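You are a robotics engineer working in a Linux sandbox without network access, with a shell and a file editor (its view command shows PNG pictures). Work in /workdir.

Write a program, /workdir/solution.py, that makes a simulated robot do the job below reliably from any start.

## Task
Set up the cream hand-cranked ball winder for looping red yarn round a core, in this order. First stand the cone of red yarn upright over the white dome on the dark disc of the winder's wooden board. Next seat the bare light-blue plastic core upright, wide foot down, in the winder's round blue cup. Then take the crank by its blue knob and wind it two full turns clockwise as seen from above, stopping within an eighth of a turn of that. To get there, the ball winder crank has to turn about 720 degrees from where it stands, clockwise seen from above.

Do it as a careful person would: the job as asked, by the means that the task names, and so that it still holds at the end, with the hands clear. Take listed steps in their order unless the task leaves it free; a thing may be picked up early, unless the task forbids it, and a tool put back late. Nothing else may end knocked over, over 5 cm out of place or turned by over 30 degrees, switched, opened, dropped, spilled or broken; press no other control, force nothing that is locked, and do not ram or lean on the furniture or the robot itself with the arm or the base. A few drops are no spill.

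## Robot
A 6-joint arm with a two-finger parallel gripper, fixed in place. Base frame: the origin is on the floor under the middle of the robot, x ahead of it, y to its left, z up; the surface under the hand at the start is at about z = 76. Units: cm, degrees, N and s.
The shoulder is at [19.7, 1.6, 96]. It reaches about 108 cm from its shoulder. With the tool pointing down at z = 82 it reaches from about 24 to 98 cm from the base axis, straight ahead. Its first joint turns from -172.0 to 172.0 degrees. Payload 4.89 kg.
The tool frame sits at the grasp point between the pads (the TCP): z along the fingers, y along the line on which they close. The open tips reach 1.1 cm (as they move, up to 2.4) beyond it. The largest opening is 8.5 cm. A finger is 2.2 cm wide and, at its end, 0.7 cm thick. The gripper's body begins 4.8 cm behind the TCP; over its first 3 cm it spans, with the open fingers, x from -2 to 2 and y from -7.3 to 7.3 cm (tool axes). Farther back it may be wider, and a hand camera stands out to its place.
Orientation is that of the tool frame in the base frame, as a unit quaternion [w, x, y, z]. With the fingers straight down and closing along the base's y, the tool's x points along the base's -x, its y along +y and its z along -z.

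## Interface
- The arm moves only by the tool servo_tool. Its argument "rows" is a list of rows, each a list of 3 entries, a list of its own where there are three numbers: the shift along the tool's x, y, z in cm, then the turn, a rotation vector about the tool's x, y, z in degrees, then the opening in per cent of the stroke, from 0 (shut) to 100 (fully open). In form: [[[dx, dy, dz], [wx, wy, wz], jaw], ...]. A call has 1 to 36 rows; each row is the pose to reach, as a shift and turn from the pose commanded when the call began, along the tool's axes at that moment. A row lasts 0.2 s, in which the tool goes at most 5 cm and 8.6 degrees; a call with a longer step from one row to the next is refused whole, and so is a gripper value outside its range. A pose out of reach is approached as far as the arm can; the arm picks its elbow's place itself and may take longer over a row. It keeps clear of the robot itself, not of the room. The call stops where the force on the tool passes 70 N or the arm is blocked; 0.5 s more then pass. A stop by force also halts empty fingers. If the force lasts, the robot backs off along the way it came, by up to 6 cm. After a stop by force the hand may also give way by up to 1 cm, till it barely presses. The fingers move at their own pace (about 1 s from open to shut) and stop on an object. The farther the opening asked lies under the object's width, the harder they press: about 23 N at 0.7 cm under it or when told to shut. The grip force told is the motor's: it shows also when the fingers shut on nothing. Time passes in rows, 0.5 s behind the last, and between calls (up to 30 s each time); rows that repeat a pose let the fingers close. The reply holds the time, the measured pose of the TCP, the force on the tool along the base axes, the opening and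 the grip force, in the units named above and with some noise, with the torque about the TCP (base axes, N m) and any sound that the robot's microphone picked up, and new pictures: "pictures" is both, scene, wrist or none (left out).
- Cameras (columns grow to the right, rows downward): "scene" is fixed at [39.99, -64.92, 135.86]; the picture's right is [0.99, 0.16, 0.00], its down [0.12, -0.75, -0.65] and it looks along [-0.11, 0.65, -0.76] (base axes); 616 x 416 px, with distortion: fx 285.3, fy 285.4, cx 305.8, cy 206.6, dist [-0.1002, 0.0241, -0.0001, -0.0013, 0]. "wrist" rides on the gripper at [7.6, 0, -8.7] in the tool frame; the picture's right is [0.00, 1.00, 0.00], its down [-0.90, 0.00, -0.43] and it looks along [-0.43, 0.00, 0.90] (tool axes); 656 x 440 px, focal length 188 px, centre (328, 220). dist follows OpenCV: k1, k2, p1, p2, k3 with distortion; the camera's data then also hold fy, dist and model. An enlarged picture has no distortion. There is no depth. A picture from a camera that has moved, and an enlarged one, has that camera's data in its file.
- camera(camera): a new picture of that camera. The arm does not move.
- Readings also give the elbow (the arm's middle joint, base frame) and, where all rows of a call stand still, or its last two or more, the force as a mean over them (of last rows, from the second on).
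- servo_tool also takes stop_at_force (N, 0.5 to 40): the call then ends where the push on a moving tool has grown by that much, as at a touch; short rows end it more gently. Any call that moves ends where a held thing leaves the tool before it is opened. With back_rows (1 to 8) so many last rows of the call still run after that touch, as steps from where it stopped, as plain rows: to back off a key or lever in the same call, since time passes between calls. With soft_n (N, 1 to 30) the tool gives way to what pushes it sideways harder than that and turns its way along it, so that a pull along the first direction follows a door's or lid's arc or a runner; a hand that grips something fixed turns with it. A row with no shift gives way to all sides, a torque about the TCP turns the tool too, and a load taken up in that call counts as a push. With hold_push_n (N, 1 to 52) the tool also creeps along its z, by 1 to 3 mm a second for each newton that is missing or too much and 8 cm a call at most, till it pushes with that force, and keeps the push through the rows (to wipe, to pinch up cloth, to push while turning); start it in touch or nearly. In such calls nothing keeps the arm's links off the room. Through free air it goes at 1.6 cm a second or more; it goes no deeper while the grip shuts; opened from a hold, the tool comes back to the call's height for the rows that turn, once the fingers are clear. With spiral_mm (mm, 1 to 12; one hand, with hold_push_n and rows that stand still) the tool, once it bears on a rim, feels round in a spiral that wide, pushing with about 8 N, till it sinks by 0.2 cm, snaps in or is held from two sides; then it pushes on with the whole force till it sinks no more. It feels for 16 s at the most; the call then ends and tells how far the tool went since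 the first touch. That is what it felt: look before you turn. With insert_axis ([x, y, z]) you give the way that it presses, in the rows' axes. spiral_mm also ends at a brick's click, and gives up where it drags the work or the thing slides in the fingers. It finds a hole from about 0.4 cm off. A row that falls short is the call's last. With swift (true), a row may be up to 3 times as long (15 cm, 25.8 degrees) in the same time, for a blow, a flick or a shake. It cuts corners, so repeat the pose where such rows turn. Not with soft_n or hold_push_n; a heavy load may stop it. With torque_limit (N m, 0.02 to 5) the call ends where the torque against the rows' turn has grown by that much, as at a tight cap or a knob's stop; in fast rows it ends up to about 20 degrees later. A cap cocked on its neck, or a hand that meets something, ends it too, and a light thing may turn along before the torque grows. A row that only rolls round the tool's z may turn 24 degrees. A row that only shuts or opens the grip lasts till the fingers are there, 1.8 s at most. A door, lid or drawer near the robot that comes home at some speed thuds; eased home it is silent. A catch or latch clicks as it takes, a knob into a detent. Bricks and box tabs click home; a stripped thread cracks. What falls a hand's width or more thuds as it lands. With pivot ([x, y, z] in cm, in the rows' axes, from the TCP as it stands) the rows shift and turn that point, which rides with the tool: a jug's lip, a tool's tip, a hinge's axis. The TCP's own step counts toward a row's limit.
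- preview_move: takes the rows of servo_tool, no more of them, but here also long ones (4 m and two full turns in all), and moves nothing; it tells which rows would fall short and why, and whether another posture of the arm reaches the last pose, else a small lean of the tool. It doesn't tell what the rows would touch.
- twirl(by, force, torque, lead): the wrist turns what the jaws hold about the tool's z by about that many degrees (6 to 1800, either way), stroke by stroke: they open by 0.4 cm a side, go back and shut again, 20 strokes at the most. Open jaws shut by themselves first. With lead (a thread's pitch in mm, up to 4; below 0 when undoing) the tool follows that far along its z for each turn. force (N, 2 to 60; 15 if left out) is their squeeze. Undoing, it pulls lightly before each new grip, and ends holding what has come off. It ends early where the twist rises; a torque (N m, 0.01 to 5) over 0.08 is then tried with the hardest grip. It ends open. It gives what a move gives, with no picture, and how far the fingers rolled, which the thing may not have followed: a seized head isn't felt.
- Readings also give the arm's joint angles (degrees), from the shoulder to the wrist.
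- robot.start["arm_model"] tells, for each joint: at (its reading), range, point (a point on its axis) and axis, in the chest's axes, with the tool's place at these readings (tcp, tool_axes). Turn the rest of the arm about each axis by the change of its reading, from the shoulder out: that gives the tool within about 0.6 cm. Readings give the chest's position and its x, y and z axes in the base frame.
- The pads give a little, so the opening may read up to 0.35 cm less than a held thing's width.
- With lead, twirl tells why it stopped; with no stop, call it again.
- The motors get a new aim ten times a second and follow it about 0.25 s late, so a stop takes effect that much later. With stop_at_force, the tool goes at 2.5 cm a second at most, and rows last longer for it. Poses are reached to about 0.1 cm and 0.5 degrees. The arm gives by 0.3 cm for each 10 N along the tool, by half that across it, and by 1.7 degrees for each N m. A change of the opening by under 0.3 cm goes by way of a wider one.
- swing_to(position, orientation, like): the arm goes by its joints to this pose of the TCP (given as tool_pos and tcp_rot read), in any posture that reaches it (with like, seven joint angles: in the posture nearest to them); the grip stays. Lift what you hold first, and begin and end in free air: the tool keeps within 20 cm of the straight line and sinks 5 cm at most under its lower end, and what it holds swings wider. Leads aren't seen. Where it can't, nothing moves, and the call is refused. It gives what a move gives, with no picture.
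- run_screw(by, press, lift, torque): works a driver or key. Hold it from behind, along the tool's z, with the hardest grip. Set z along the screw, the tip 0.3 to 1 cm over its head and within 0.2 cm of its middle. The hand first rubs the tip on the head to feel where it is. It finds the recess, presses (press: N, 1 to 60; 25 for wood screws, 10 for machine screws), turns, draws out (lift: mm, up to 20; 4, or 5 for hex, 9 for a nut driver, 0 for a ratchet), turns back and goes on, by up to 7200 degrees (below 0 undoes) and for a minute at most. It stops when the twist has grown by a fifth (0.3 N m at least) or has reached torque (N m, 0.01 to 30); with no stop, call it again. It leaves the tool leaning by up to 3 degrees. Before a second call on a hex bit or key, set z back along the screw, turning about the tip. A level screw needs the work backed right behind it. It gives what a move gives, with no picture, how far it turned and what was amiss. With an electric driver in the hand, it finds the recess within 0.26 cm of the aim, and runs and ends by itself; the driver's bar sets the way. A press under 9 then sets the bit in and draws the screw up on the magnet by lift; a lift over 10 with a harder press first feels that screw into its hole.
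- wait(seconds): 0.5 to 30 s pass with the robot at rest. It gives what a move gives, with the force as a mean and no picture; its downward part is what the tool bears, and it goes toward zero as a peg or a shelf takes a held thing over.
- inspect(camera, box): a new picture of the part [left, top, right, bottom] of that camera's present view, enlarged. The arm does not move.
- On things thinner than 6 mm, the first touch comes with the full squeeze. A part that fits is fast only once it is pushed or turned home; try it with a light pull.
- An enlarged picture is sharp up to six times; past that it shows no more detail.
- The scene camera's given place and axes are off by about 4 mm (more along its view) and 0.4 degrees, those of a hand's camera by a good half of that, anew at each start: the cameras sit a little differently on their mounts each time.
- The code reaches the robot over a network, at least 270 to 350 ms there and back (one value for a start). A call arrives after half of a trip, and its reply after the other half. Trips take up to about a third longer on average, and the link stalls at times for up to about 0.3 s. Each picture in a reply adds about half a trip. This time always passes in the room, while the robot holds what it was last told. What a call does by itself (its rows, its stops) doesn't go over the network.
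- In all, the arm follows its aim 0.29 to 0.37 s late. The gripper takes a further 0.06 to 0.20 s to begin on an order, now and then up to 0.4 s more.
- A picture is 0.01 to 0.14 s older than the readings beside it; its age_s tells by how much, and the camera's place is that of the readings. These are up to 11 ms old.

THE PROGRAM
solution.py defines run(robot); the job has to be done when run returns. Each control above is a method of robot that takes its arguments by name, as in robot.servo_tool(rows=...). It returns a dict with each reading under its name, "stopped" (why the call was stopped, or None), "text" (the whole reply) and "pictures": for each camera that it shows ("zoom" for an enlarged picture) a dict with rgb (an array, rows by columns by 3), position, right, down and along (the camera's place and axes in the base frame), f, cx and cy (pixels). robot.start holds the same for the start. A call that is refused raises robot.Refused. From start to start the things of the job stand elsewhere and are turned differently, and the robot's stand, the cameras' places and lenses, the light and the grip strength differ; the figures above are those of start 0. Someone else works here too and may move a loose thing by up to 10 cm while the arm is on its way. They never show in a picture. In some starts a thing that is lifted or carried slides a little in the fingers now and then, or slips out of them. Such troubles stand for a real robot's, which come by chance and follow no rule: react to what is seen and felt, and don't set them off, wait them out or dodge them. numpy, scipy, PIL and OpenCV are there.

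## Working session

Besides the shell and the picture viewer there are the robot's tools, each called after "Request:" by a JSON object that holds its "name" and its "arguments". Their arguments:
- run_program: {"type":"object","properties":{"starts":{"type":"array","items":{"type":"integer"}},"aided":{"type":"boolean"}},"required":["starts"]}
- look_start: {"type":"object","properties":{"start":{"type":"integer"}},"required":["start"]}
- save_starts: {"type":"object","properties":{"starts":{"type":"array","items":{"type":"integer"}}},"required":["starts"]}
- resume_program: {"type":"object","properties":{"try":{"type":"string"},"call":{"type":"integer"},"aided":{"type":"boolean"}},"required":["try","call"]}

Start 0 reads:
clock: 0.0
tool_pos: [24.98, -45.84, 110.07]
tcp_rot: [0.0, 0.0, 1.0, 0.0]
wrist_force: [0.2, -0.5, -1.2]
moment: [0.0, 0.01, 0.0]
finger_gap: 8.53
grasp_force: 0.1
joint angles: [-83.2, -1.6, 0.0, 97.8, 96.2, 90.0, -83.2]
elbow: [6.38, 1.25, 138.36]
chest position: [-0.01, 0.01, 95.99]
chest axes: [[1.0, 0.0, 0.0], [0.0, 1.0, 0.0], [0.0, 0.0, 1.0]]
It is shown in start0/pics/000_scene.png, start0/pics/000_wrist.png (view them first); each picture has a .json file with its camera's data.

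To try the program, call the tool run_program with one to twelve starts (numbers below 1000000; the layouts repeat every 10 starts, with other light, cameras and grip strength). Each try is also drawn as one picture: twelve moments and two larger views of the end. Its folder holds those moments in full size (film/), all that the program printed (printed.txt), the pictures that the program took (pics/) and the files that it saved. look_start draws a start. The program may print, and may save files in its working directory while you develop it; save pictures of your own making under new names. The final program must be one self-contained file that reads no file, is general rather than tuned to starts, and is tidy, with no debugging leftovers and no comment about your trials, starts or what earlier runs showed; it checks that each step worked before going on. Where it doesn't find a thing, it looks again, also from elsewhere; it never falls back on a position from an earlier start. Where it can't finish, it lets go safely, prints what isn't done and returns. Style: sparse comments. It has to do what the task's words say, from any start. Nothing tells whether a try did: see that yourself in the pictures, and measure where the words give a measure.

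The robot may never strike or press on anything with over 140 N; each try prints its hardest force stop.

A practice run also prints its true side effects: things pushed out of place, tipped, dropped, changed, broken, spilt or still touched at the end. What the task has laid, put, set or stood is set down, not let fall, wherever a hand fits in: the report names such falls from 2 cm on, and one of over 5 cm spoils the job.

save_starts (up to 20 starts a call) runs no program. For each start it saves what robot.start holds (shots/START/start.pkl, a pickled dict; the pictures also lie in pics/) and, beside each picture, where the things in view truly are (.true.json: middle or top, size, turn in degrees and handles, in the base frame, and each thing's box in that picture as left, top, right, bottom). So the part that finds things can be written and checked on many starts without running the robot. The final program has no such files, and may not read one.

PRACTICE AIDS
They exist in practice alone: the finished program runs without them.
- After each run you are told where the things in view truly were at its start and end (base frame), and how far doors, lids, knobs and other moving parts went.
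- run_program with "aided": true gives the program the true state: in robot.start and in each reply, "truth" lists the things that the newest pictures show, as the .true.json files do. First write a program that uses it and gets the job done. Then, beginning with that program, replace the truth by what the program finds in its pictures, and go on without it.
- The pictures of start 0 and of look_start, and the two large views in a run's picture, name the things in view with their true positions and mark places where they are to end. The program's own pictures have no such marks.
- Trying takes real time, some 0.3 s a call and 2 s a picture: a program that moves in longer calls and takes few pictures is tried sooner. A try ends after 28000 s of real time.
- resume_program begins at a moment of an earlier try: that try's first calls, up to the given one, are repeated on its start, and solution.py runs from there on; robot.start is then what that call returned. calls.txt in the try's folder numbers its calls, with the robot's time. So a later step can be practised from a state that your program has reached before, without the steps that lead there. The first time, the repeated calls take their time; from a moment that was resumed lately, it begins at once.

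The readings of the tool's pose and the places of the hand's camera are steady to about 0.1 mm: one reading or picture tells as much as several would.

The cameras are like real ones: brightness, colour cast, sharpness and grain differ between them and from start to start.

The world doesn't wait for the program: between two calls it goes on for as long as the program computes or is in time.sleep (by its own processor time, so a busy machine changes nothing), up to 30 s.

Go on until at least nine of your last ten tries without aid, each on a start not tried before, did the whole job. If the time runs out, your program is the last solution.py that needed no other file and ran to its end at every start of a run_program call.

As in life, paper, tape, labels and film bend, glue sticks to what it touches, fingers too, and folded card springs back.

```bash
cd /workdir; ls -laR . | head -50; cat start0/pics/*.json; nproc; python3 -c "import cv2, scipy, numpy; print(cv2.__version__, scipy.__version__, numpy.__version__)"
```

```text
.:
total 16
drwxr-xr-x  4 agent agent 4096 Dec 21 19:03 .
drwxr-xr-x 22 root  root  4096 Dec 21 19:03 ..
drwxr-xr-x  2 agent agent 4096 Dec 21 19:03 pics
drwxr-xr-x  3 agent agent 4096 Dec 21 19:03 start0

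./pics:
total 8
drwxr-xr-x 2 agent agent 4096 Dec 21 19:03 .
drwxr-xr-x 4 agent agent 4096 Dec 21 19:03 ..

./start0:
total 12
drwxr-xr-x 3 agent agent 4096 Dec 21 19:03 .
drwxr-xr-x 4 agent agent 4096 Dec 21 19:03 ..
drwxr-xr-x 2 agent agent 4096 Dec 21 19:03 pics

./start0/pics:
total 868
drwxr-xr-x 2 agent agent   4096 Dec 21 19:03 .
drwxr-xr-x 3 agent agent   4096 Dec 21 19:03 ..
-rw-r--r-- 1 agent agent    275 Jan  1  1970 000_scene.json
-rw-r--r-- 1 agent agent 397029 Jan  1  1970 000_scene.png
-rw-r--r-- 1 agent agent    194 Jan  1  1970 000_wrist.json
-rw-r--r-- 1 agent agent 471881 Jan  1  1970 000_wrist.png
{"position": [39.99, -64.92, 135.86], "right": [0.9868, 0.1622, 0.0], "down": [0.1227, -0.7466, -0.6539], "along": [-0.106, 0.6453, -0.7566], "f": 285.3, "cx": 305.8, "cy": 206.6, "fy": 285.4, "dist": [-0.1002, 0.0241, -0.0001, -0.0013, 0], "model": "radial", "age_s": 0.074}{"position": [17.33, -45.94, 118.75], "right": [-0.0003, 1.0, 0.0001], "down": [0.9022, 0.0001, 0.4314], "along": [0.4314, 0.0002, -0.9022], "f": 188.3, "cx": 328.0, "cy": 220.0, "age_s": 0.067}2
4.12.0 1.16.1 2.3.5
```

View /workdir/start0/pics/000_scene.png

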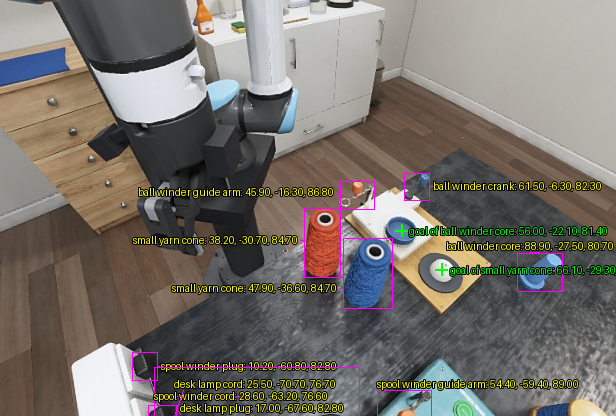

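View /workdir/start0/pics/000_wrist.png

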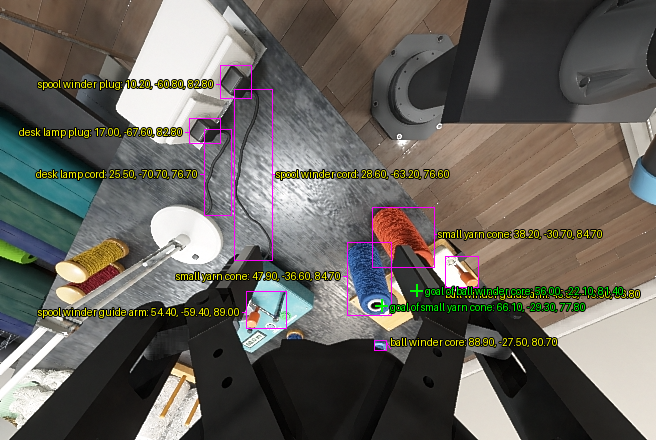

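Request:
{"name": "save_starts", "arguments": {"starts": [0,1,2,3,4,5,6,7,8,9,10,11,12,13,14,15,16,17,18,19]}}

```text
shots/0: start.pkl, pics/000_scene.true.json, pics/000_wrist.true.json
shots/1: start.pkl, pics/000_scene.true.json, pics/000_wrist.true.json
shots/2: start.pkl, pics/000_scene.true.json, pics/000_wrist.true.json
shots/3: start.pkl, pics/000_scene.true.json, pics/000_wrist.true.json
shots/4: start.pkl, pics/000_scene.true.json, pics/000_wrist.true.json
shots/5: start.pkl, pics/000_scene.true.json, pics/000_wrist.true.json
shots/6: start.pkl, pics/000_scene.true.json, pics/000_wrist.true.json
shots/7: start.pkl, pics/000_scene.true.json, pics/000_wrist.true.json
shots/8: start.pkl, pics/000_scene.true.json, pics/000_wrist.true.json
shots/9: start.pkl, pics/000_scene.true.json, pics/000_wrist.true.json
shots/10: start.pkl, pics/000_scene.true.json, pics/000_wrist.true.json
shots/11: start.pkl, pics/000_scene.true.json, pics/000_wrist.true.json
shots/12: start.pkl, pics/000_scene.true.json, pics/000_wrist.true.json
shots/13: start.pkl, pics/000_scene.true.json, pics/000_wrist.true.json
shots/14: start.pkl, pics/000_scene.true.json, pics/000_wrist.true.json
shots/15: start.pkl, pics/000_scene.true.json, pics/000_wrist.true.json
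shots/16: start.pkl, pics/000_scene.true.json, pics/000_wrist.true.json
shots/17: start.pkl, pics/000_scene.true.json, pics/000_wrist.true.json
shots/18: start.pkl, pics/000_scene.true.json, pics/000_wrist.true.json
shots/19: start.pkl, pics/000_scene.true.json, pics/000_wrist.true.json
```

```bash
cd /workdir; ls -R shots/0; cat shots/0/pics/000_scene.true.json; echo; cat shots/0/pics/000_wrist.true.json; echo; python3 -c "
import pickle
d=pickle.load(open('shots/0/start.pkl','rb'))
for k,v in d.items():
    if k=='pictures':
        for c,p in v.items():
            print(c,{a:(b if a!='rgb' else b.shape) for a,b in p.items()})
    else: print(k,repr(v))
"
```

```text
shots/0:
pics
start.pkl

shots/0/pics:
000_scene.json
000_scene.png
000_scene.true.json
000_wrist.json
000_wrist.png
000_wrist.true.json
{"time_s": 0.0, "things": [{"name": "small yarn cone", "centre": [38.2, -30.7, 84.7], "size": [8.2, 8.2, 17.4], "yaw": -135.0, "tilt": 0, "foot_top_z": [76.0, 93.4], "box": [304, 208, 340, 277]}, {"name": "ball winder cone seat", "top": [66.1, -29.3, 77.8], "size": [8.0, 8.0], "yaw": 135.0}, {"name": "ball winder core", "centre": [88.9, -27.5, 80.7], "size": [5.8, 5.8, 9.5], "yaw": 82.0, "tilt": 0, "foot_top_z": [76.0, 85.5], "box": [517, 253, 562, 291]}, {"name": "ball winder chuck", "top": [56.0, -22.1, 81.4], "size": [6.2, 6.2], "yaw": 135.0}, {"name": "ball winder crank", "centre": [61.5, -6.3, 82.3], "handles": [[62.6, -5.3, 83.8]], "moves": "turns", "axis": [0.0, 0.0, -1.0], "pivot": [59.0, -8.8, 80.2], "now": 0.0, "shut_open": [0.0, 360.0], "box": [404, 173, 429, 200]}, {"name": "spool winder plug", "centre": [10.2, -60.8, 82.8], "size": [3.6, 4.0, 4.3], "yaw": 135.0, "tilt": 90, "foot_top_z": [80.8, 84.8], "box": [132, 352, 157, 380]}, {"name": "small yarn cone",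 "centre": [47.9, -36.6, 84.7], "size": [8.2, 8.2, 17.4], "yaw": 135.0, "tilt": 0, "foot_top_z": [76.0, 93.4], "box": [343, 238, 392, 308]}, {"name": "desk lamp plug", "centre": [17.0, -67.6, 82.8], "size": [3.6, 4.0, 4.3], "yaw": 135.0, "tilt": 90, "foot_top_z": [80.8, 84.8], "box": [148, 405, 176, 427]}, {"name": "spool winder cord", "centre": [28.6, -63.2, 76.6], "corners": [[10.9, -60.5, 78.5], [48.7, -62.9, 78.0], [48.7, -62.9, 78.0], [11.2, -59.5, 76.7]], "top_z": 79.8, "box": [154, 367, 359, 430]}, {"name": "spool winder guide arm", "centre": [54.4, -59.4, 89.0], "handles": [[52.7, -61.2, 92.7]], "moves": "turns", "axis": [0.0, 0.0, 1.0], "pivot": [56.2, -57.6, 82.2], "now": 0.0, "shut_open": [0.0, 75.0], "box": [377, 390, 431, 429]}, {"name": "desk lamp cord", "centre": [25.5, -70.7, 76.7], "corners": [[17.6, -67.4, 78.5], [36.1, -75.7, 76.8], [36.1, -75.7, 76.8], [18.5, -66.0, 76.4]], "top_z": 79.8, "box": [174, 416, 192, 428]}, {"name": "ball winder guide arm", "centre": [45.9, -16.3, 86.8], "handles": [[44.2, -18.0, 90.5]], "moves": "turns", "axis": [0.0, 0.0, 1.0], "pivot": [47.7, -14.5, 80.0], "now": 0.0, "shut_open": [0.0, 75.0], "box": [340, 181, 374, 209]}]}
{"time_s": 0.0, "things": [{"name": "small yarn cone", "centre": [38.2, -30.7, 84.7], "size": [8.2, 8.2, 17.4], "yaw": -135.0, "tilt": 0, "foot_top_z": [76.0, 93.4], "box": [372, 207, 434, 267]}, {"name": "ball winder cone seat", "top": [66.1, -29.3, 77.8], "size": [8.0, 8.0], "yaw": 135.0}, {"name": "ball winder core", "centre": [88.9, -27.5, 80.7], "size": [5.8, 5.8, 9.5], "yaw": 82.0, "tilt": 0, "foot_top_z": [76.0, 85.5], "box": [374, 340, 386, 350]}, {"name": "ball winder chuck", "top": [56.0, -22.1, 81.4], "size": [6.2, 6.2], "yaw": 135.0}, {"name": "ball winder crank", "centre": [61.5, -6.3, 82.3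], "handles": [[62.6, -5.3, 83.8]], "moves": "turns", "axis": [0.0, 0.0, -1.0], "pivot": [59.0, -8.8, 80.2], "now": 0.0, "shut_open": [0.0, 360.0]}, {"name": "spool winder plug", "centre": [10.2, -60.8, 82.8], "size": [3.6, 4.0, 4.3], "yaw": 135.0, "tilt": 90, "foot_top_z": [80.8, 84.8], "box": [220, 65, 251, 98]}, {"name": "small yarn cone", "centre": [47.9, -36.6, 84.7], "size": [8.2, 8.2, 17.4], "yaw": 135.0, "tilt": 0, "foot_top_z": [76.0, 93.4], "box": [347, 242, 391, 315]}, {"name": "desk lamp plug", "centre": [17.0, -67.6, 82.8], "size": [3.6, 4.0, 4.3], "yaw": 135.0, "tilt": 90, "foot_top_z": [80.8, 84.8], "box": [189, 118, 220, 143]}, {"name": "spool winder cord", "centre": [28.6, -63.2, 76.6], "corners": [[10.9, -60.5, 78.5], [48.7, -62.9, 78.0], [48.7, -62.9, 78.0], [11.2, -59.5, 76.7]], "top_z": 79.8, "box": [234, 89, 272, 260]}, {"name": "spool winder guide arm", "centre": [54.4, -59.4, 89.0], "handles": [[52.7, -61.2, 92.7]], "moves": "turns", "axis": [0.0, 0.0, 1.0], "pivot": [56.2, -57.6, 82.2], "now": 0.0, "shut_open": [0.0, 75.0], "box": [246, 291, 286, 328]}, {"name": "desk lamp cord", "centre": [25.5, -70.7, 76.7], "corners": [[17.6, -67.4, 78.5], [36.1, -75.7, 76.8], [36.1, -75.7, 76.8], [18.5, -66.0, 76.4]], "top_z": 79.8, "box": [204, 129, 231, 215]}, {"name": "ball winder guide arm", "centre": [45.9, -16.3, 86.8], "handles": [[44.2, -18.0, 90.5]], "moves": "turns", "axis": [0.0, 0.0, 1.0], "pivot": [47.7, -14.5, 80.0], "now": 0.0, "shut_open": [0.0, 75.0], "box": [445, 256, 478, 287]}]}
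stopped None
text 'clock: 0.0\ntool_pos: [24.98, -45.84, 110.07]\ntcp_rot: [0.0, 0.0, 1.0, 0.0]\nwrist_force: [0.2, -0.5, -1.2]\nmoment: [0.0, 0.01, 0.0]\nfinger_gap: 8.53\ngrasp_force: 0.1\njoint angles: [-83.2, -1.6, 0.0, 97.8, 96.2, 90.0, -83.2]\nelbow: [6.38, 1.25, 138.36]\nchest position: [-0.01, 0.01, 95.99]\nchest axes: [[1.0, 0.0, 0.0], [0.0, 1.0, 0.0], [0.0, 0.0, 1.0]]'
clock 0.0
tool_pos [24.98, -45.84, 110.07]
tcp_rot [0.0, 0.0, 1.0, 0.0]
wrist_force [0.2, -0.5, -1.2]
moment [0.0, 0.01, 0.0]
finger_gap 8.53
grasp_force 0.1
joint angles [-83.2, -1.6, 0.0, 97.8, 96.2, 90.0, -83.2]
elbow [6.38, 1.25, 138.36]
chest position [-0.01, 0.01, 95.99]
chest axes [[1.0, 0.0, 0.0], [0.0, 1.0, 0.0], [0.0, 0.0, 1.0]]
scene {'position': array([ 39.99, -64.92, 135.86]), 'right': array([0.9868, 0.1622, 0.    ]), 'down': array([ 0.1227, -0.7466, -0.6539]), 'along': array([-0.106 ,  0.6453, -0.7566]), 'f': 285.3, 'cx': 305.8, 'cy': 206.6, 'fy': 285.4, 'dist': array([-1.002e-01,  2.410e-02, -1.000e-04, -1.300e-03,  0.000e+00]), 'model': 'radial', 'age_s': 0.074, 'rgb': (416, 616, 3)}
wrist {'position': array([ 17.33, -45.94, 118.75]), 'right': array([-3.e-04,  1.e+00,  1.e-04]), 'down': array([9.022e-01, 1.000e-04, 4.314e-01]), 'along': array([ 4.314e-01,  2.000e-04, -9.022e-01]), 'f': 188.3, 'cx': 328.0, 'cy': 220.0, 'age_s': 0.067, 'rgb': (440, 656, 3)}
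arm_model {'at': [-83.16, -1.63, 0.0, 97.82, 96.19, 90.0, -83.16], 'range': [[-170.0, 170.0], [-95.0, 112.0], [0.0, 0.0], [2.0, 164.0], [-66.0, 273.0], [-170.0, 170.0], [-175.0, 175.0]], 'point': [[6.0, 0.0, 0.0], [19.7, 1.64, 0.0], [19.7, 1.64, 0.0], [6.55, 1.28, 42.48], [11.19, -37.41, 38.26], [23.8, -35.9, 38.26], [24.99, -45.83, 28.26]], 'axis': [[0.0, 0.0, 1.0], [0.9929, 0.1191, 0.0], [0.0, 0.0, 0.0], [0.9929, 0.1191, 0.0], [-0.9929, -0.1191, 0.0], [-0.1191, 0.9929, 0.0], [0.0, 0.0, -1.0]], 'slides': [False, False, False, False, False, False, False], 'tcp': [24.99, -45.83, 14.05], 'tool_axes': [[-1.0, 0.0, 0.0], [0.0, 1.0, 0.0], [0.0, 0.0, -1.0]]}
```

```bash
cd /workdir; python3 -c "
import pickle, json, numpy as np
from PIL import Image
for s in range(20):
    d=pickle.load(open(f'shots/{s}/start.pkl','rb'))
    print('=====',s,d['tool_pos'],d['tcp_rot'],d['joint angles'],d['chest position'],d['pictures']['scene']['position'],d['pictures']['scene']['along'],d['pictures']['scene']['f'],d['pictures']['wrist']['f'],d['pictures']['wrist']['rgb'].shape, d['arm_model']['point'][1])
    seen={}
    for c in ['scene','wrist']:
        for t in json.load(open(f'shots/{s}/pics/000_{c}.true.json'))['things']:
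            k=(t['name'],str(t.get('centre',t.get('top'))))
            seen.setdefault(k,t)
            seen[k].setdefault('cams',[]).append(c[0])
    if s<10 or s==10:
      for k,t in sorted(seen.items()):
        if 'cord' in t['name'] or 'plug' in t['name']: continue
        print('  ',{a:b for a,b in t.items() if a not in('box','moves','axis','shut_open','tilt')})
for name,rng in (('a',range(0,6)),('b',range(6,12))):
    W=Image.new('RGB',(616*3,416*2))
    for i,s in enumerate(rng):
        d=pickle.load(open(f'shots/{s}/start.pkl','rb'))
        W.paste(Image.fromarray(d['pictures']['scene']['rgb']),(616*(i%3),416*(i//3)))
    W.save(f'/tmp/scene_{name}.png')
"
```

```text
===== 0 [24.98, -45.84, 110.07] [0.0, 0.0, 1.0, 0.0] [-83.2, -1.6, 0.0, 97.8, 96.2, 90.0, -83.2] [-0.01, 0.01, 95.99] [ 39.99 -64.92 135.86] [-0.106   0.6453 -0.7566] 285.3 188.3 (440, 656, 3) [19.7, 1.64, 0.0]
   {'name': 'ball winder chuck', 'top': [56.0, -22.1, 81.4], 'size': [6.2, 6.2], 'yaw': 135.0, 'cams': ['s', 'w']}
   {'name': 'ball winder cone seat', 'top': [66.1, -29.3, 77.8], 'size': [8.0, 8.0], 'yaw': 135.0, 'cams': ['s', 'w']}
   {'name': 'ball winder core', 'centre': [88.9, -27.5, 80.7], 'size': [5.8, 5.8, 9.5], 'yaw': 82.0, 'foot_top_z': [76.0, 85.5], 'cams': ['s', 'w']}
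   {'name': 'ball winder crank', 'centre': [61.5, -6.3, 82.3], 'handles': [[62.6, -5.3, 83.8]], 'pivot': [59.0, -8.8, 80.2], 'now': 0.0, 'cams': ['s', 'w']}
   {'name': 'ball winder guide arm', 'centre': [45.9, -16.3, 86.8], 'handles': [[44.2, -18.0, 90.5]], 'pivot': [47.7, -14.5, 80.0], 'now': 0.0, 'cams': ['s', 'w']}
   {'name': 'small yarn cone', 'centre': [38.2, -30.7, 84.7], 'size': [8.2, 8.2, 17.4], 'yaw': -135.0, 'foot_top_z': [76.0, 93.4], 'cams': ['s', 'w']}
   {'name': 'small yarn cone', 'centre': [47.9, -36.6, 84.7], 'size': [8.2, 8.2, 17.4], 'yaw': 135.0, 'foot_top_z': [76.0, 93.4], 'cams': ['s', 'w']}
   {'name': 'spool winder guide arm', 'centre': [54.4, -59.4, 89.0], 'handles': [[52.7, -61.2, 92.7]], 'pivot': [56.2, -57.6, 82.2], 'now': 0.0, 'cams': ['s', 'w']}
===== 1 [38.25, -22.47, 112.24] [0.0, 0.0, 1.0, 0.0] [-54.8, -16.8, 0.0, 107.1, 90.4, 90.0, -54.8] [-0.0, 0.02, 95.99] [ 39.99  49.9  135.88] [-0.1365 -0.8171 -0.5602] 353.6 188.3 (440, 656, 3) [17.28, 7.95, 0.0]
   {'name': 'ball winder chuck', 'centre': [45.2, -51.0, 81.1], 'pivot': [45.2, -51.0, 81.4], 'now': 0.0, 'cams': ['s', 'w']}
   {'name': 'ball winder chuck', 'top': [45.2, -51.0, 81.4], 'size': [6.2, 6.2], 'yaw': -180.0, 'cams': ['s', 'w']}
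   {'name': 'ball winder cone seat', 'top': [57.5, -49.0, 77.8], 'size': [8.0, 8.0], 'yaw': -180.0, 'cams': ['s', 'w']}
   {'name': 'ball winder core', 'centre': [83.9, -24.4, 80.7], 'size': [5.8, 5.8, 9.5], 'yaw': 117.0, 'foot_top_z': [76.0, 85.5], 'cams': ['s', 'w']}
   {'name': 'ball winder crank', 'centre': [38.0, -36.0, 82.3], 'handles': [[38.0, -34.5, 83.8]], 'pivot': [38.0, -39.5, 80.2], 'now': 0.0, 'cams': ['s', 'w']}
   {'name': 'ball winder guide arm', 'centre': [34.0, -54.0, 86.8], 'handles': [[34.0, -56.5, 90.5]], 'pivot': [34.0, -51.5, 80.0], 'now': 0.0, 'cams': ['s', 'w']}
   {'name': 'small yarn cone', 'centre': [36.1, -77.2, 84.7], 'size': [8.2, 8.2, 17.4], 'yaw': 2.0, 'foot_top_z': [76.0, 93.4], 'cams': ['s', 'w']}
===== 2 [47.01, 21.36, 112.6] [0.0, 0.0, 1.0, 0.0] [10.7, -6.7, 0.0, 98.8, 92.1, 90.0, 10.7] [0.01, -0.01, 96.0] [ 22.03 -64.91 151.87] [ 0.2786  0.7144 -0.6419] 357.6 188.3 (440, 656, 3) [3.44, 13.56, 0.0]
   {'name': 'ball winder chuck', 'top': [56.0, -15.0, 81.4], 'size': [6.2, 6.2], 'yaw': 135.0, 'cams': ['s', 'w']}
   {'name': 'ball winder cone seat', 'top': [66.1, -22.3, 77.8], 'size': [8.0, 8.0], 'yaw': 135.0, 'cams': ['s', 'w']}
   {'name': 'ball winder core', 'centre': [84.3, -24.0, 80.7], 'size': [5.8, 5.8, 9.5], 'yaw': 128.0, 'foot_top_z': [76.0, 85.5], 'cams': ['s', 'w']}
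   {'name': 'ball winder crank', 'centre': [61.5, 0.7, 82.3], 'handles': [[62.6, 1.8, 83.8]], 'pivot': [59.0, -1.8, 80.2], 'now': 0.0, 'cams': ['s', 'w']}
   {'name': 'ball winder guide arm', 'centre': [45.9, -9.2, 86.8], 'handles': [[44.2, -11.0, 90.5]], 'pivot': [47.7, -7.4, 80.0], 'now': 0.0, 'cams': ['s', 'w']}
   {'name': 'small yarn cone', 'centre': [37.3, -25.3, 84.7], 'size': [8.2, 8.2, 17.4], 'yaw': -176.0, 'foot_top_z': [76.0, 93.4], 'cams': ['s', 'w']}
===== 3 [44.42, -28.13, 111.62] [0.0, 0.0, 1.0, 0.0] [-52.5, -4.6, 0.0, 98.3, 93.7, 90.0, -52.5] [-0.0, -0.0, 95.99] [  5.02 -64.91 151.86] [ 0.1789  0.6529 -0.736 ] 317.8 188.3 (440, 656, 3) [16.96, 8.39, 0.0]
   {'name': 'ball winder chuck', 'centre': [56.0, -22.1, 81.1], 'pivot': [56.0, -22.1, 81.4], 'now': 0.0, 'cams': ['s', 'w']}
   {'name': 'ball winder chuck', 'top': [56.0, -22.1, 81.4], 'size': [6.2, 6.2], 'yaw': 135.0, 'cams': ['s', 'w']}
   {'name': 'ball winder cone seat', 'top': [66.1, -29.3, 77.8], 'size': [8.0, 8.0], 'yaw': 135.0, 'cams': ['s', 'w']}
   {'name': 'ball winder core', 'centre': [82.2, -28.4, 80.7], 'size': [5.8, 5.8, 9.5], 'yaw': -149.0, 'foot_top_z': [76.0, 85.5], 'cams': ['s', 'w']}
   {'name': 'ball winder crank', 'centre': [61.5, -6.4, 82.3], 'handles': [[62.6, -5.3, 83.8]], 'pivot': [59.0, -8.8, 80.2], 'now': 0.0, 'cams': ['s', 'w']}
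   {'name': 'ball winder guide arm', 'centre': [45.9, -16.3, 86.8], 'handles': [[44.2, -18.0, 90.5]], 'pivot': [47.7, -14.5, 80.0], 'now': 0.0, 'cams': ['s', 'w']}
   {'name': 'small yarn cone', 'centre': [38.5, -32.2, 84.7], 'size': [8.2, 8.2, 17.4], 'yaw': -35.0, 'foot_top_z': [76.0, 93.4], 'cams': ['s', 'w']}
   {'name': 'small yarn cone', 'centre': [57.3, -46.0, 84.7], 'size': [8.2, 8.2, 17.4], 'yaw': 135.0, 'foot_top_z': [76.0, 93.4], 'cams': ['s', 'w']}
   {'name': 'spool winder guide arm', 'centre': [54.4, -59.4, 89.0], 'handles': [[52.7, -61.2, 92.7]], 'pivot': [56.2, -57.6, 82.2], 'now': 0.0, 'cams': ['s', 'w']}
===== 4 [38.28, -39.79, 113.63] [0.0, 0.0, 1.0, 0.0] [-66.1, 0.3, 0.0, 90.6, 91.0, 90.0, -66.1] [-0.01, -0.0, 96.0] [ 21.98  49.92 151.86] [-0.1879 -0.6893 -0.6997] 306.0 188.3 (440, 656, 3) [18.62, 5.59, 0.0]
   {'name': 'ball winder chuck', 'centre': [56.0, -22.1, 81.1], 'pivot': [56.0, -22.1, 81.4], 'now': 0.0, 'cams': ['s', 'w']}
   {'name': 'ball winder chuck', 'top': [56.0, -22.1, 81.4], 'size': [6.2, 6.2], 'yaw': 135.0, 'cams': ['s', 'w']}
   {'name': 'ball winder cone seat', 'top': [66.1, -29.3, 77.8], 'size': [8.0, 8.0], 'yaw': 135.0, 'cams': ['s', 'w']}
   {'name': 'ball winder core', 'centre': [73.5, -47.4, 80.7], 'size': [5.8, 5.8, 9.5], 'yaw': 114.0, 'foot_top_z': [76.0, 85.5], 'cams': ['s', 'w']}
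   {'name': 'ball winder crank', 'centre': [61.5, -6.4, 82.3], 'handles': [[62.6, -5.3, 83.8]], 'pivot': [59.0, -8.8, 80.2], 'now': 0.0, 'cams': ['s', 'w']}
   {'name': 'ball winder guide arm', 'centre': [45.9, -16.3, 86.8], 'handles': [[44.2, -18.0, 90.5]], 'pivot': [47.7, -14.5, 80.0], 'now': 0.0, 'cams': ['s', 'w']}
   {'name': 'small yarn cone', 'centre': [45.0, -44.3, 84.7], 'size': [8.2, 8.2, 17.4], 'yaw': -133.0, 'foot_top_z': [76.0, 93.4], 'cams': ['s', 'w']}
   {'name': 'small yarn cone', 'centre': [57.3, -46.0, 84.7], 'size': [8.2, 8.2, 17.4], 'yaw': 135.0, 'foot_top_z': [76.0, 93.4], 'cams': ['s', 'w']}
   {'name': 'spool winder guide arm', 'centre': [54.4, -59.4, 89.0], 'handles': [[52.7, -61.2, 92.7]], 'pivot': [56.2, -57.6, 82.2], 'now': 0.0, 'cams': ['s', 'w']}
===== 5 [27.6, -47.61, 106.66] [0.0, 0.0, 1.0, 0.0] [-80.5, 2.8, 0.0, 98.3, 101.1, 90.0, -80.5] [0.01, 0.01, 96.0] [ 39.98 -64.94 135.84] [-0.1258  0.4455 -0.8864] 288.3 188.3 (440, 656, 3) [19.61, 2.29, 0.0]
   {'name': 'ball winder chuck', 'top': [56.0, -22.1, 81.4], 'size': [6.2, 6.2], 'yaw': 135.0, 'cams': ['s', 'w']}
   {'name': 'ball winder cone seat', 'top': [66.1, -29.3, 77.8], 'size': [8.0, 8.0], 'yaw': 135.0, 'cams': ['s', 'w']}
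   {'name': 'ball winder core', 'centre': [87.5, -40.3, 80.7], 'size': [5.8, 5.8, 9.5], 'yaw': 32.0, 'foot_top_z': [76.0, 85.5], 'cams': ['s', 'w']}
   {'name': 'ball winder crank', 'centre': [61.5, -6.3, 82.3], 'handles': [[62.6, -5.3, 83.8]], 'pivot': [59.0, -8.8, 80.2], 'now': 0.0, 'cams': ['s', 'w']}
   {'name': 'ball winder guide arm', 'centre': [45.9, -16.3, 86.8], 'handles': [[44.2, -18.0, 90.5]], 'pivot': [47.7, -14.5, 80.0], 'now': 0.0, 'cams': ['s', 'w']}
   {'name': 'small yarn cone', 'centre': [40.3, -36.5, 84.7], 'size': [8.2, 8.2, 17.4], 'yaw': 16.0, 'foot_top_z': [76.0, 93.4], 'cams': ['s', 'w']}
   {'name': 'small yarn cone', 'centre': [55.9, -44.5, 84.7], 'size': [8.2, 8.2, 17.4], 'yaw': 135.0, 'foot_top_z': [76.0, 93.4], 'cams': ['s', 'w']}
   {'name': 'spool winder guide arm', 'centre': [54.4, -59.4, 89.0], 'handles': [[52.7, -61.2, 92.7]], 'pivot': [56.2, -57.6, 82.2], 'now': 0.0, 'cams': ['s', 'w']}
===== 6 [42.45, -47.83, 105.68] [0.0, -0.001, 1.0, 0.0] [-65.5, 13.8, 0.0, 87.1, 100.9, 90.0, -65.6] [0.01, -0.0, 95.98] [ 40.04  49.89 151.9 ] [ 0.321  -0.8614 -0.3935] 285.5 188.3 (440, 656, 3) [18.56, 5.71, 0.0]
   {'name': 'ball winder chuck', 'top': [59.5, -18.5, 81.4], 'size': [6.2, 6.2], 'yaw': 135.0, 'cams': ['s', 'w']}
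   {'name': 'ball winder cone seat', 'top': [69.6, -25.8, 77.8], 'size': [8.0, 8.0], 'yaw': 135.0, 'cams': ['s', 'w']}
   {'name': 'ball winder core', 'centre': [90.0, -14.9, 80.7], 'size': [5.8, 5.8, 9.5], 'yaw': -67.0, 'foot_top_z': [76.0, 85.5], 'cams': ['s', 'w']}
   {'name': 'ball winder crank', 'centre': [65.1, -2.8, 82.3], 'handles': [[66.1, -1.8, 83.8]], 'pivot': [62.6, -5.3, 80.2], 'now': 0.0, 'cams': ['s', 'w']}
   {'name': 'ball winder guide arm', 'centre': [49.5, -12.7, 86.8], 'handles': [[47.7, -14.5, 90.5]], 'pivot': [51.3, -11.0, 80.0], 'now': 0.0, 'cams': ['s', 'w']}
   {'name': 'counter zero key', 'centre': [73.2, -59.0, 82.4], 'handles': [[73.2, -59.0, 82.5]], 'now': -0.0, 'cams': ['s', 'w']}
   {'name': 'desk lamp', 'centre': [53.0, -85.5, 98.8], 'size': [17.0, 37.4, 45.6], 'yaw': 45.0, 'foot_top_z': [76.0, 121.6], 'cams': ['s', 'w']}
   {'name': 'small yarn cone', 'centre': [40.2, -30.9, 84.7], 'size': [8.2, 8.2, 17.4], 'yaw': 57.0, 'foot_top_z': [76.0, 93.4], 'cams': ['s', 'w']}
   {'name': 'small yarn cone', 'centre': [52.9, -34.5, 84.7], 'size': [8.2, 8.2, 17.4], 'yaw': 135.0, 'foot_top_z': [76.0, 93.4], 'cams': ['s', 'w']}
   {'name': 'spool winder chuck', 'centre': [63.6, -65.1, 83.5], 'pivot': [63.6, -65.1, 83.6], 'now': -0.0, 'cams': ['s', 'w']}
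   {'name': 'spool winder guide arm', 'centre': [58.0, -55.9, 89.0], 'handles': [[56.2, -57.6, 92.7]], 'pivot': [59.8, -54.1, 82.2], 'now': 0.0, 'cams': ['s', 'w']}
   {'name': 'spool winder run key', 'centre': [68.6, -54.4, 82.4], 'handles': [[68.6, -54.4, 82.5]], 'now': -0.0, 'cams': ['s', 'w']}
===== 7 [55.52, -7.58, 114.09] [0.0, 0.0, 1.0, 0.0] [-24.2, -1.2, 0.0, 91.5, 90.3, 90.0, -24.2] [0.0, -0.01, 96.0] [ 40.07 -49.94 135.87] [ 0.5576  0.4475 -0.6991] 235.9 188.3 (440, 656, 3) [11.66, 12.58, 0.0]
   {'name': 'ball winder chuck', 'centre': [59.5, -18.5, 81.1], 'pivot': [59.5, -18.5, 81.4], 'now': 0.0, 'cams': ['s', 'w']}
   {'name': 'ball winder chuck', 'top': [59.5, -18.5, 81.4], 'size': [6.2, 6.2], 'yaw': 135.0, 'cams': ['s', 'w']}
   {'name': 'ball winder cone seat', 'top': [69.6, -25.8, 77.8], 'size': [8.0, 8.0], 'yaw': 135.0, 'cams': ['s', 'w']}
   {'name': 'ball winder core', 'centre': [93.3, -30.5, 80.7], 'size': [5.8, 5.8, 9.5], 'yaw': 93.0, 'foot_top_z': [76.0, 85.5], 'cams': ['s', 'w']}
   {'name': 'ball winder crank', 'centre': [65.1, -2.8, 82.3], 'handles': [[66.1, -1.8, 83.8]], 'pivot': [62.6, -5.3, 80.2], 'now': 0.0, 'cams': ['s', 'w']}
   {'name': 'ball winder guide arm', 'centre': [49.5, -12.7, 86.8], 'handles': [[47.7, -14.5, 90.5]], 'pivot': [51.3, -11.0, 80.0], 'now': 0.0, 'cams': ['s', 'w']}
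   {'name': 'small yarn cone', 'centre': [39.2, -33.0, 84.7], 'size': [8.2, 8.2, 17.4], 'yaw': -58.0, 'foot_top_z': [76.0, 93.4], 'cams': ['s', 'w']}
   {'name': 'small yarn cone', 'centre': [58.7, -40.3, 84.7], 'size': [8.2, 8.2, 17.4], 'yaw': 135.0, 'foot_top_z': [76.0, 93.4], 'cams': ['s', 'w']}
===== 8 [33.49, -48.51, 112.51] [0.0, 0.0, 1.0, 0.0] [-74.4, 6.7, 0.0, 85.5, 92.2, 90.0, -74.4] [-0.0, 0.01, 96.0] [ 40.01  49.89 151.88] [ 0.028  -0.8573 -0.5141] 311.9 188.3 (440, 656, 3) [19.29, 3.72, 0.0]
   {'name': 'ball winder chuck', 'top': [59.5, -18.5, 81.4], 'size': [6.2, 6.2], 'yaw': 135.0, 'cams': ['s', 'w']}
   {'name': 'ball winder cone seat', 'top': [69.6, -25.8, 77.8], 'size': [8.0, 8.0], 'yaw': 135.0, 'cams': ['s', 'w']}
   {'name': 'ball winder core', 'centre': [94.0, -43.0, 80.7], 'size': [5.8, 5.8, 9.5], 'yaw': -100.0, 'foot_top_z': [76.0, 85.5], 'cams': ['s', 'w']}
   {'name': 'ball winder crank', 'centre': [65.1, -2.8, 82.3], 'handles': [[66.1, -1.8, 83.8]], 'pivot': [62.6, -5.3, 80.2], 'now': 0.0, 'cams': ['s', 'w']}
   {'name': 'small yarn cone', 'centre': [45.5, -34.7, 84.7], 'size': [8.2, 8.2, 17.4], 'yaw': -133.0, 'foot_top_z': [76.0, 93.4], 'cams': ['s', 'w']}
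   {'name': 'small yarn cone', 'centre': [57.3, -38.9, 84.7], 'size': [8.2, 8.2, 17.4], 'yaw': 135.0, 'foot_top_z': [76.0, 93.4], 'cams': ['s', 'w']}
   {'name': 'spool winder chuck', 'centre': [63.6, -65.1, 83.5], 'pivot': [63.6, -65.1, 83.6], 'now': -0.0, 'cams': ['s', 'w']}
   {'name': 'spool winder guide arm', 'centre': [58.0, -55.9, 89.0], 'handles': [[56.2, -57.6, 92.7]], 'pivot': [59.8, -54.1, 82.2], 'now': 0.0, 'cams': ['s', 'w']}
===== 9 [27.31, -33.4, 111.95] [0.0, 0.0, 1.0, 0.0] [-77.2, -16.3, 0.0, 107.2, 90.9, 90.0, -77.2] [-0.01, 0.01, 96.0] [ 40.02 -64.92 135.86] [ 0.1021  0.6722 -0.7333] 356.3 188.3 (440, 656, 3) [19.46, 3.05, 0.0]
   {'name': 'ball winder chuck', 'top': [59.5, -18.5, 81.4], 'size': [6.2, 6.2], 'yaw': 135.0, 'cams': ['s', 'w']}
   {'name': 'ball winder cone seat', 'top': [69.6, -25.8, 77.8], 'size': [8.0, 8.0], 'yaw': 135.0, 'cams': ['s', 'w']}
   {'name': 'ball winder core', 'centre': [92.8, -32.5, 80.7], 'size': [5.8, 5.8, 9.5], 'yaw': -120.0, 'foot_top_z': [76.0, 85.5], 'cams': ['s', 'w']}
   {'name': 'ball winder crank', 'centre': [65.1, -2.8, 82.3], 'handles': [[66.1, -1.8, 83.8]], 'pivot': [62.6, -5.3, 80.2], 'now': 0.0, 'cams': ['s', 'w']}
   {'name': 'ball winder guide arm', 'centre': [49.5, -12.7, 86.8], 'handles': [[47.7, -14.5, 90.5]], 'pivot': [51.3, -11.0, 80.0], 'now': 0.0, 'cams': ['s', 'w']}
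   {'name': 'small yarn cone', 'centre': [31.3, -31.9, 84.7], 'size': [8.2, 8.2, 17.4], 'yaw': -145.0, 'foot_top_z': [76.0, 93.4], 'cams': ['s', 'w']}
   {'name': 'small yarn cone', 'centre': [53.0, -34.6, 84.7], 'size': [8.2, 8.2, 17.4], 'yaw': 135.0, 'foot_top_z': [76.0, 93.4], 'cams': ['s', 'w']}
   {'name': 'spool winder guide arm', 'centre': [58.0, -55.9, 89.0], 'handles': [[56.2, -57.6, 92.7]], 'pivot': [59.8, -54.1, 82.2], 'now': 0.0, 'cams': ['s', 'w']}
===== 10 [30.52, -44.35, 105.6] [0.0, 0.0, 1.0, 0.0] [-76.4, 0.9, 0.0, 101.9, 102.8, 90.0, -76.4] [-0.0, 0.0, 96.02] [ 40.   -49.96 135.84] [ 0.0254  0.3309 -0.9433] 288.8 188.3 (440, 656, 3) [19.41, 3.25, 0.0]
   {'name': 'ball winder chuck', 'centre': [56.0, -22.1, 81.1], 'pivot': [56.0, -22.1, 81.4], 'now': 0.0, 'cams': ['s', 'w']}
   {'name': 'ball winder chuck', 'top': [56.0, -22.1, 81.4], 'size': [6.2, 6.2], 'yaw': 135.0, 'cams': ['s', 'w']}
   {'name': 'ball winder cone seat', 'top': [66.1, -29.3, 77.8], 'size': [8.0, 8.0], 'yaw': 135.0, 'cams': ['s', 'w']}
   {'name': 'ball winder core', 'centre': [88.9, -27.5, 80.7], 'size': [5.8, 5.8, 9.5], 'yaw': 82.0, 'foot_top_z': [76.0, 85.5], 'cams': ['s', 'w']}
   {'name': 'ball winder crank', 'centre': [61.5, -6.4, 82.3], 'handles': [[62.6, -5.3, 83.8]], 'pivot': [59.0, -8.8, 80.2], 'now': 0.0, 'cams': ['s', 'w']}
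   {'name': 'ball winder guide arm', 'centre': [45.9, -16.3, 86.8], 'handles': [[44.2, -18.0, 90.5]], 'pivot': [47.7, -14.5, 80.0], 'now': 0.0, 'cams': ['s', 'w']}
   {'name': 'small yarn cone', 'centre': [38.2, -30.7, 84.7], 'size': [8.2, 8.2, 17.4], 'yaw': -135.0, 'foot_top_z': [76.0, 93.4], 'cams': ['s', 'w']}
   {'name': 'small yarn cone', 'centre': [47.9, -36.6, 84.7], 'size': [8.2, 8.2, 17.4], 'yaw': 135.0, 'foot_top_z': [76.0, 93.4], 'cams': ['s', 'w']}
   {'name': 'spool winder chuck', 'centre': [60.1, -68.6, 83.5], 'pivot': [60.1, -68.6, 83.6], 'now': -0.0, 'cams': ['s', 'w']}
   {'name': 'spool winder guide arm', 'centre': [54.4, -59.4, 89.0], 'handles': [[52.7, -61.2, 92.7]], 'pivot': [56.2, -57.6, 82.2], 'now': 0.0, 'cams': ['s', 'w']}
   {'name': 'spool winder run key', 'centre': [65.1, -58.0, 82.4], 'handles': [[65.1, -58.0, 82.5]], 'now': -0.0, 'cams': ['s', 'w']}
===== 11 [49.63, -23.59, 105.17] [0.0, 0.0, 1.0, -0.001] [-44.0, -0.5, 0.0, 104.0, 103.5, 90.1, -44.0] [0.01, 0.0, 96.03] [ 22.08 -50.01 135.85] [ 0.6161 -0.0827 -0.7833] 281.2 188.3 (440, 656, 3) [15.59, 9.93, 0.0]
===== 12 [42.12, -37.28, 106.03] [0.0, 0.0, 1.0, 0.0] [-60.9, 2.4, 0.0, 99.7, 102.1, 90.0, -60.9] [0.02, -0.0, 95.98] [ 39.98  64.88 135.92] [-0.1476 -0.9516 -0.2698] 278.8 188.3 (440, 656, 3) [18.05, 6.72, 0.0]
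===== 13 [38.24, -34.83, 111.41] [0.0, 0.0, 1.0, 0.0] [-63.6, -4.8, 0.0, 98.8, 94.0, 90.0, -63.6] [-0.02, -0.01, 96.0] [  5.09 -64.98 135.87] [ 0.7163  0.2109 -0.6652] 317.8 188.3 (440, 656, 3) [18.36, 6.14, 0.0]
===== 14 [23.98, -57.86, 108.45] [0.0, 0.0, 1.0, 0.0] [-85.5, 13.8, 0.0, 82.9, 96.8, 90.0, -85.5] [-0.01, 0.01, 96.01] [ 39.97 -64.94 135.85] [-0.188   0.471  -0.8619] 283.5 188.3 (440, 656, 3) [19.76, 1.08, 0.0]
===== 15 [54.75, -12.04, 111.88] [0.0, 0.0, 1.0, 0.0] [-29.3, -1.0, 0.0, 94.6, 93.6, 90.0, -29.3] [0.01, 0.01, 96.0] [ 22.1  -50.   135.87] [ 0.7686  0.0185 -0.6394] 245.8 188.3 (440, 656, 3) [12.76, 12.03, 0.0]
===== 16 [48.93, -27.82, 106.88] [0.0, 0.0, 1.0, 0.0] [-48.1, 1.2, 0.0, 99.7, 100.9, 90.0, -48.1] [-0.01, 0.01, 96.01] [  5.07 -64.99 151.85] [ 0.5656  0.0884 -0.8199] 333.7 188.3 (440, 656, 3) [16.28, 9.21, 0.0]
===== 17 [53.85, 17.82, 107.86] [0.0, 0.0, 1.0, 0.0] [5.2, 0.8, 0.0, 98.6, 99.4, 90.0, 5.2] [-0.0, 0.0, 95.99] [ 22.07 -49.96 151.85] [ 0.5172  0.3534 -0.7795] 336.6 188.3 (440, 656, 3) [4.74, 13.74, 0.0]
===== 18 [56.06, 0.43, 113.82] [0.0, 0.0, 1.0, 0.0] [-15.0, -1.3, 0.0, 92.0, 90.7, 90.0, -15.0] [0.01, -0.0, 96.01] [  5.08 -49.93 135.88] [ 0.6127  0.5677 -0.5499] 325.5 188.3 (440, 656, 3) [9.58, 13.33, 0.0]
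===== 19 [54.94, 19.99, 113.73] [0.0, 0.0, 1.0, 0.0] [7.6, 2.6, 0.0, 88.2, 90.8, 90.0, 7.6] [-0.01, 0.0, 95.98] [ 40.05 -64.93 135.86] [ 0.4576  0.5937 -0.6619] 300.5 188.3 (440, 656, 3) [4.19, 13.68, 0.0]
```

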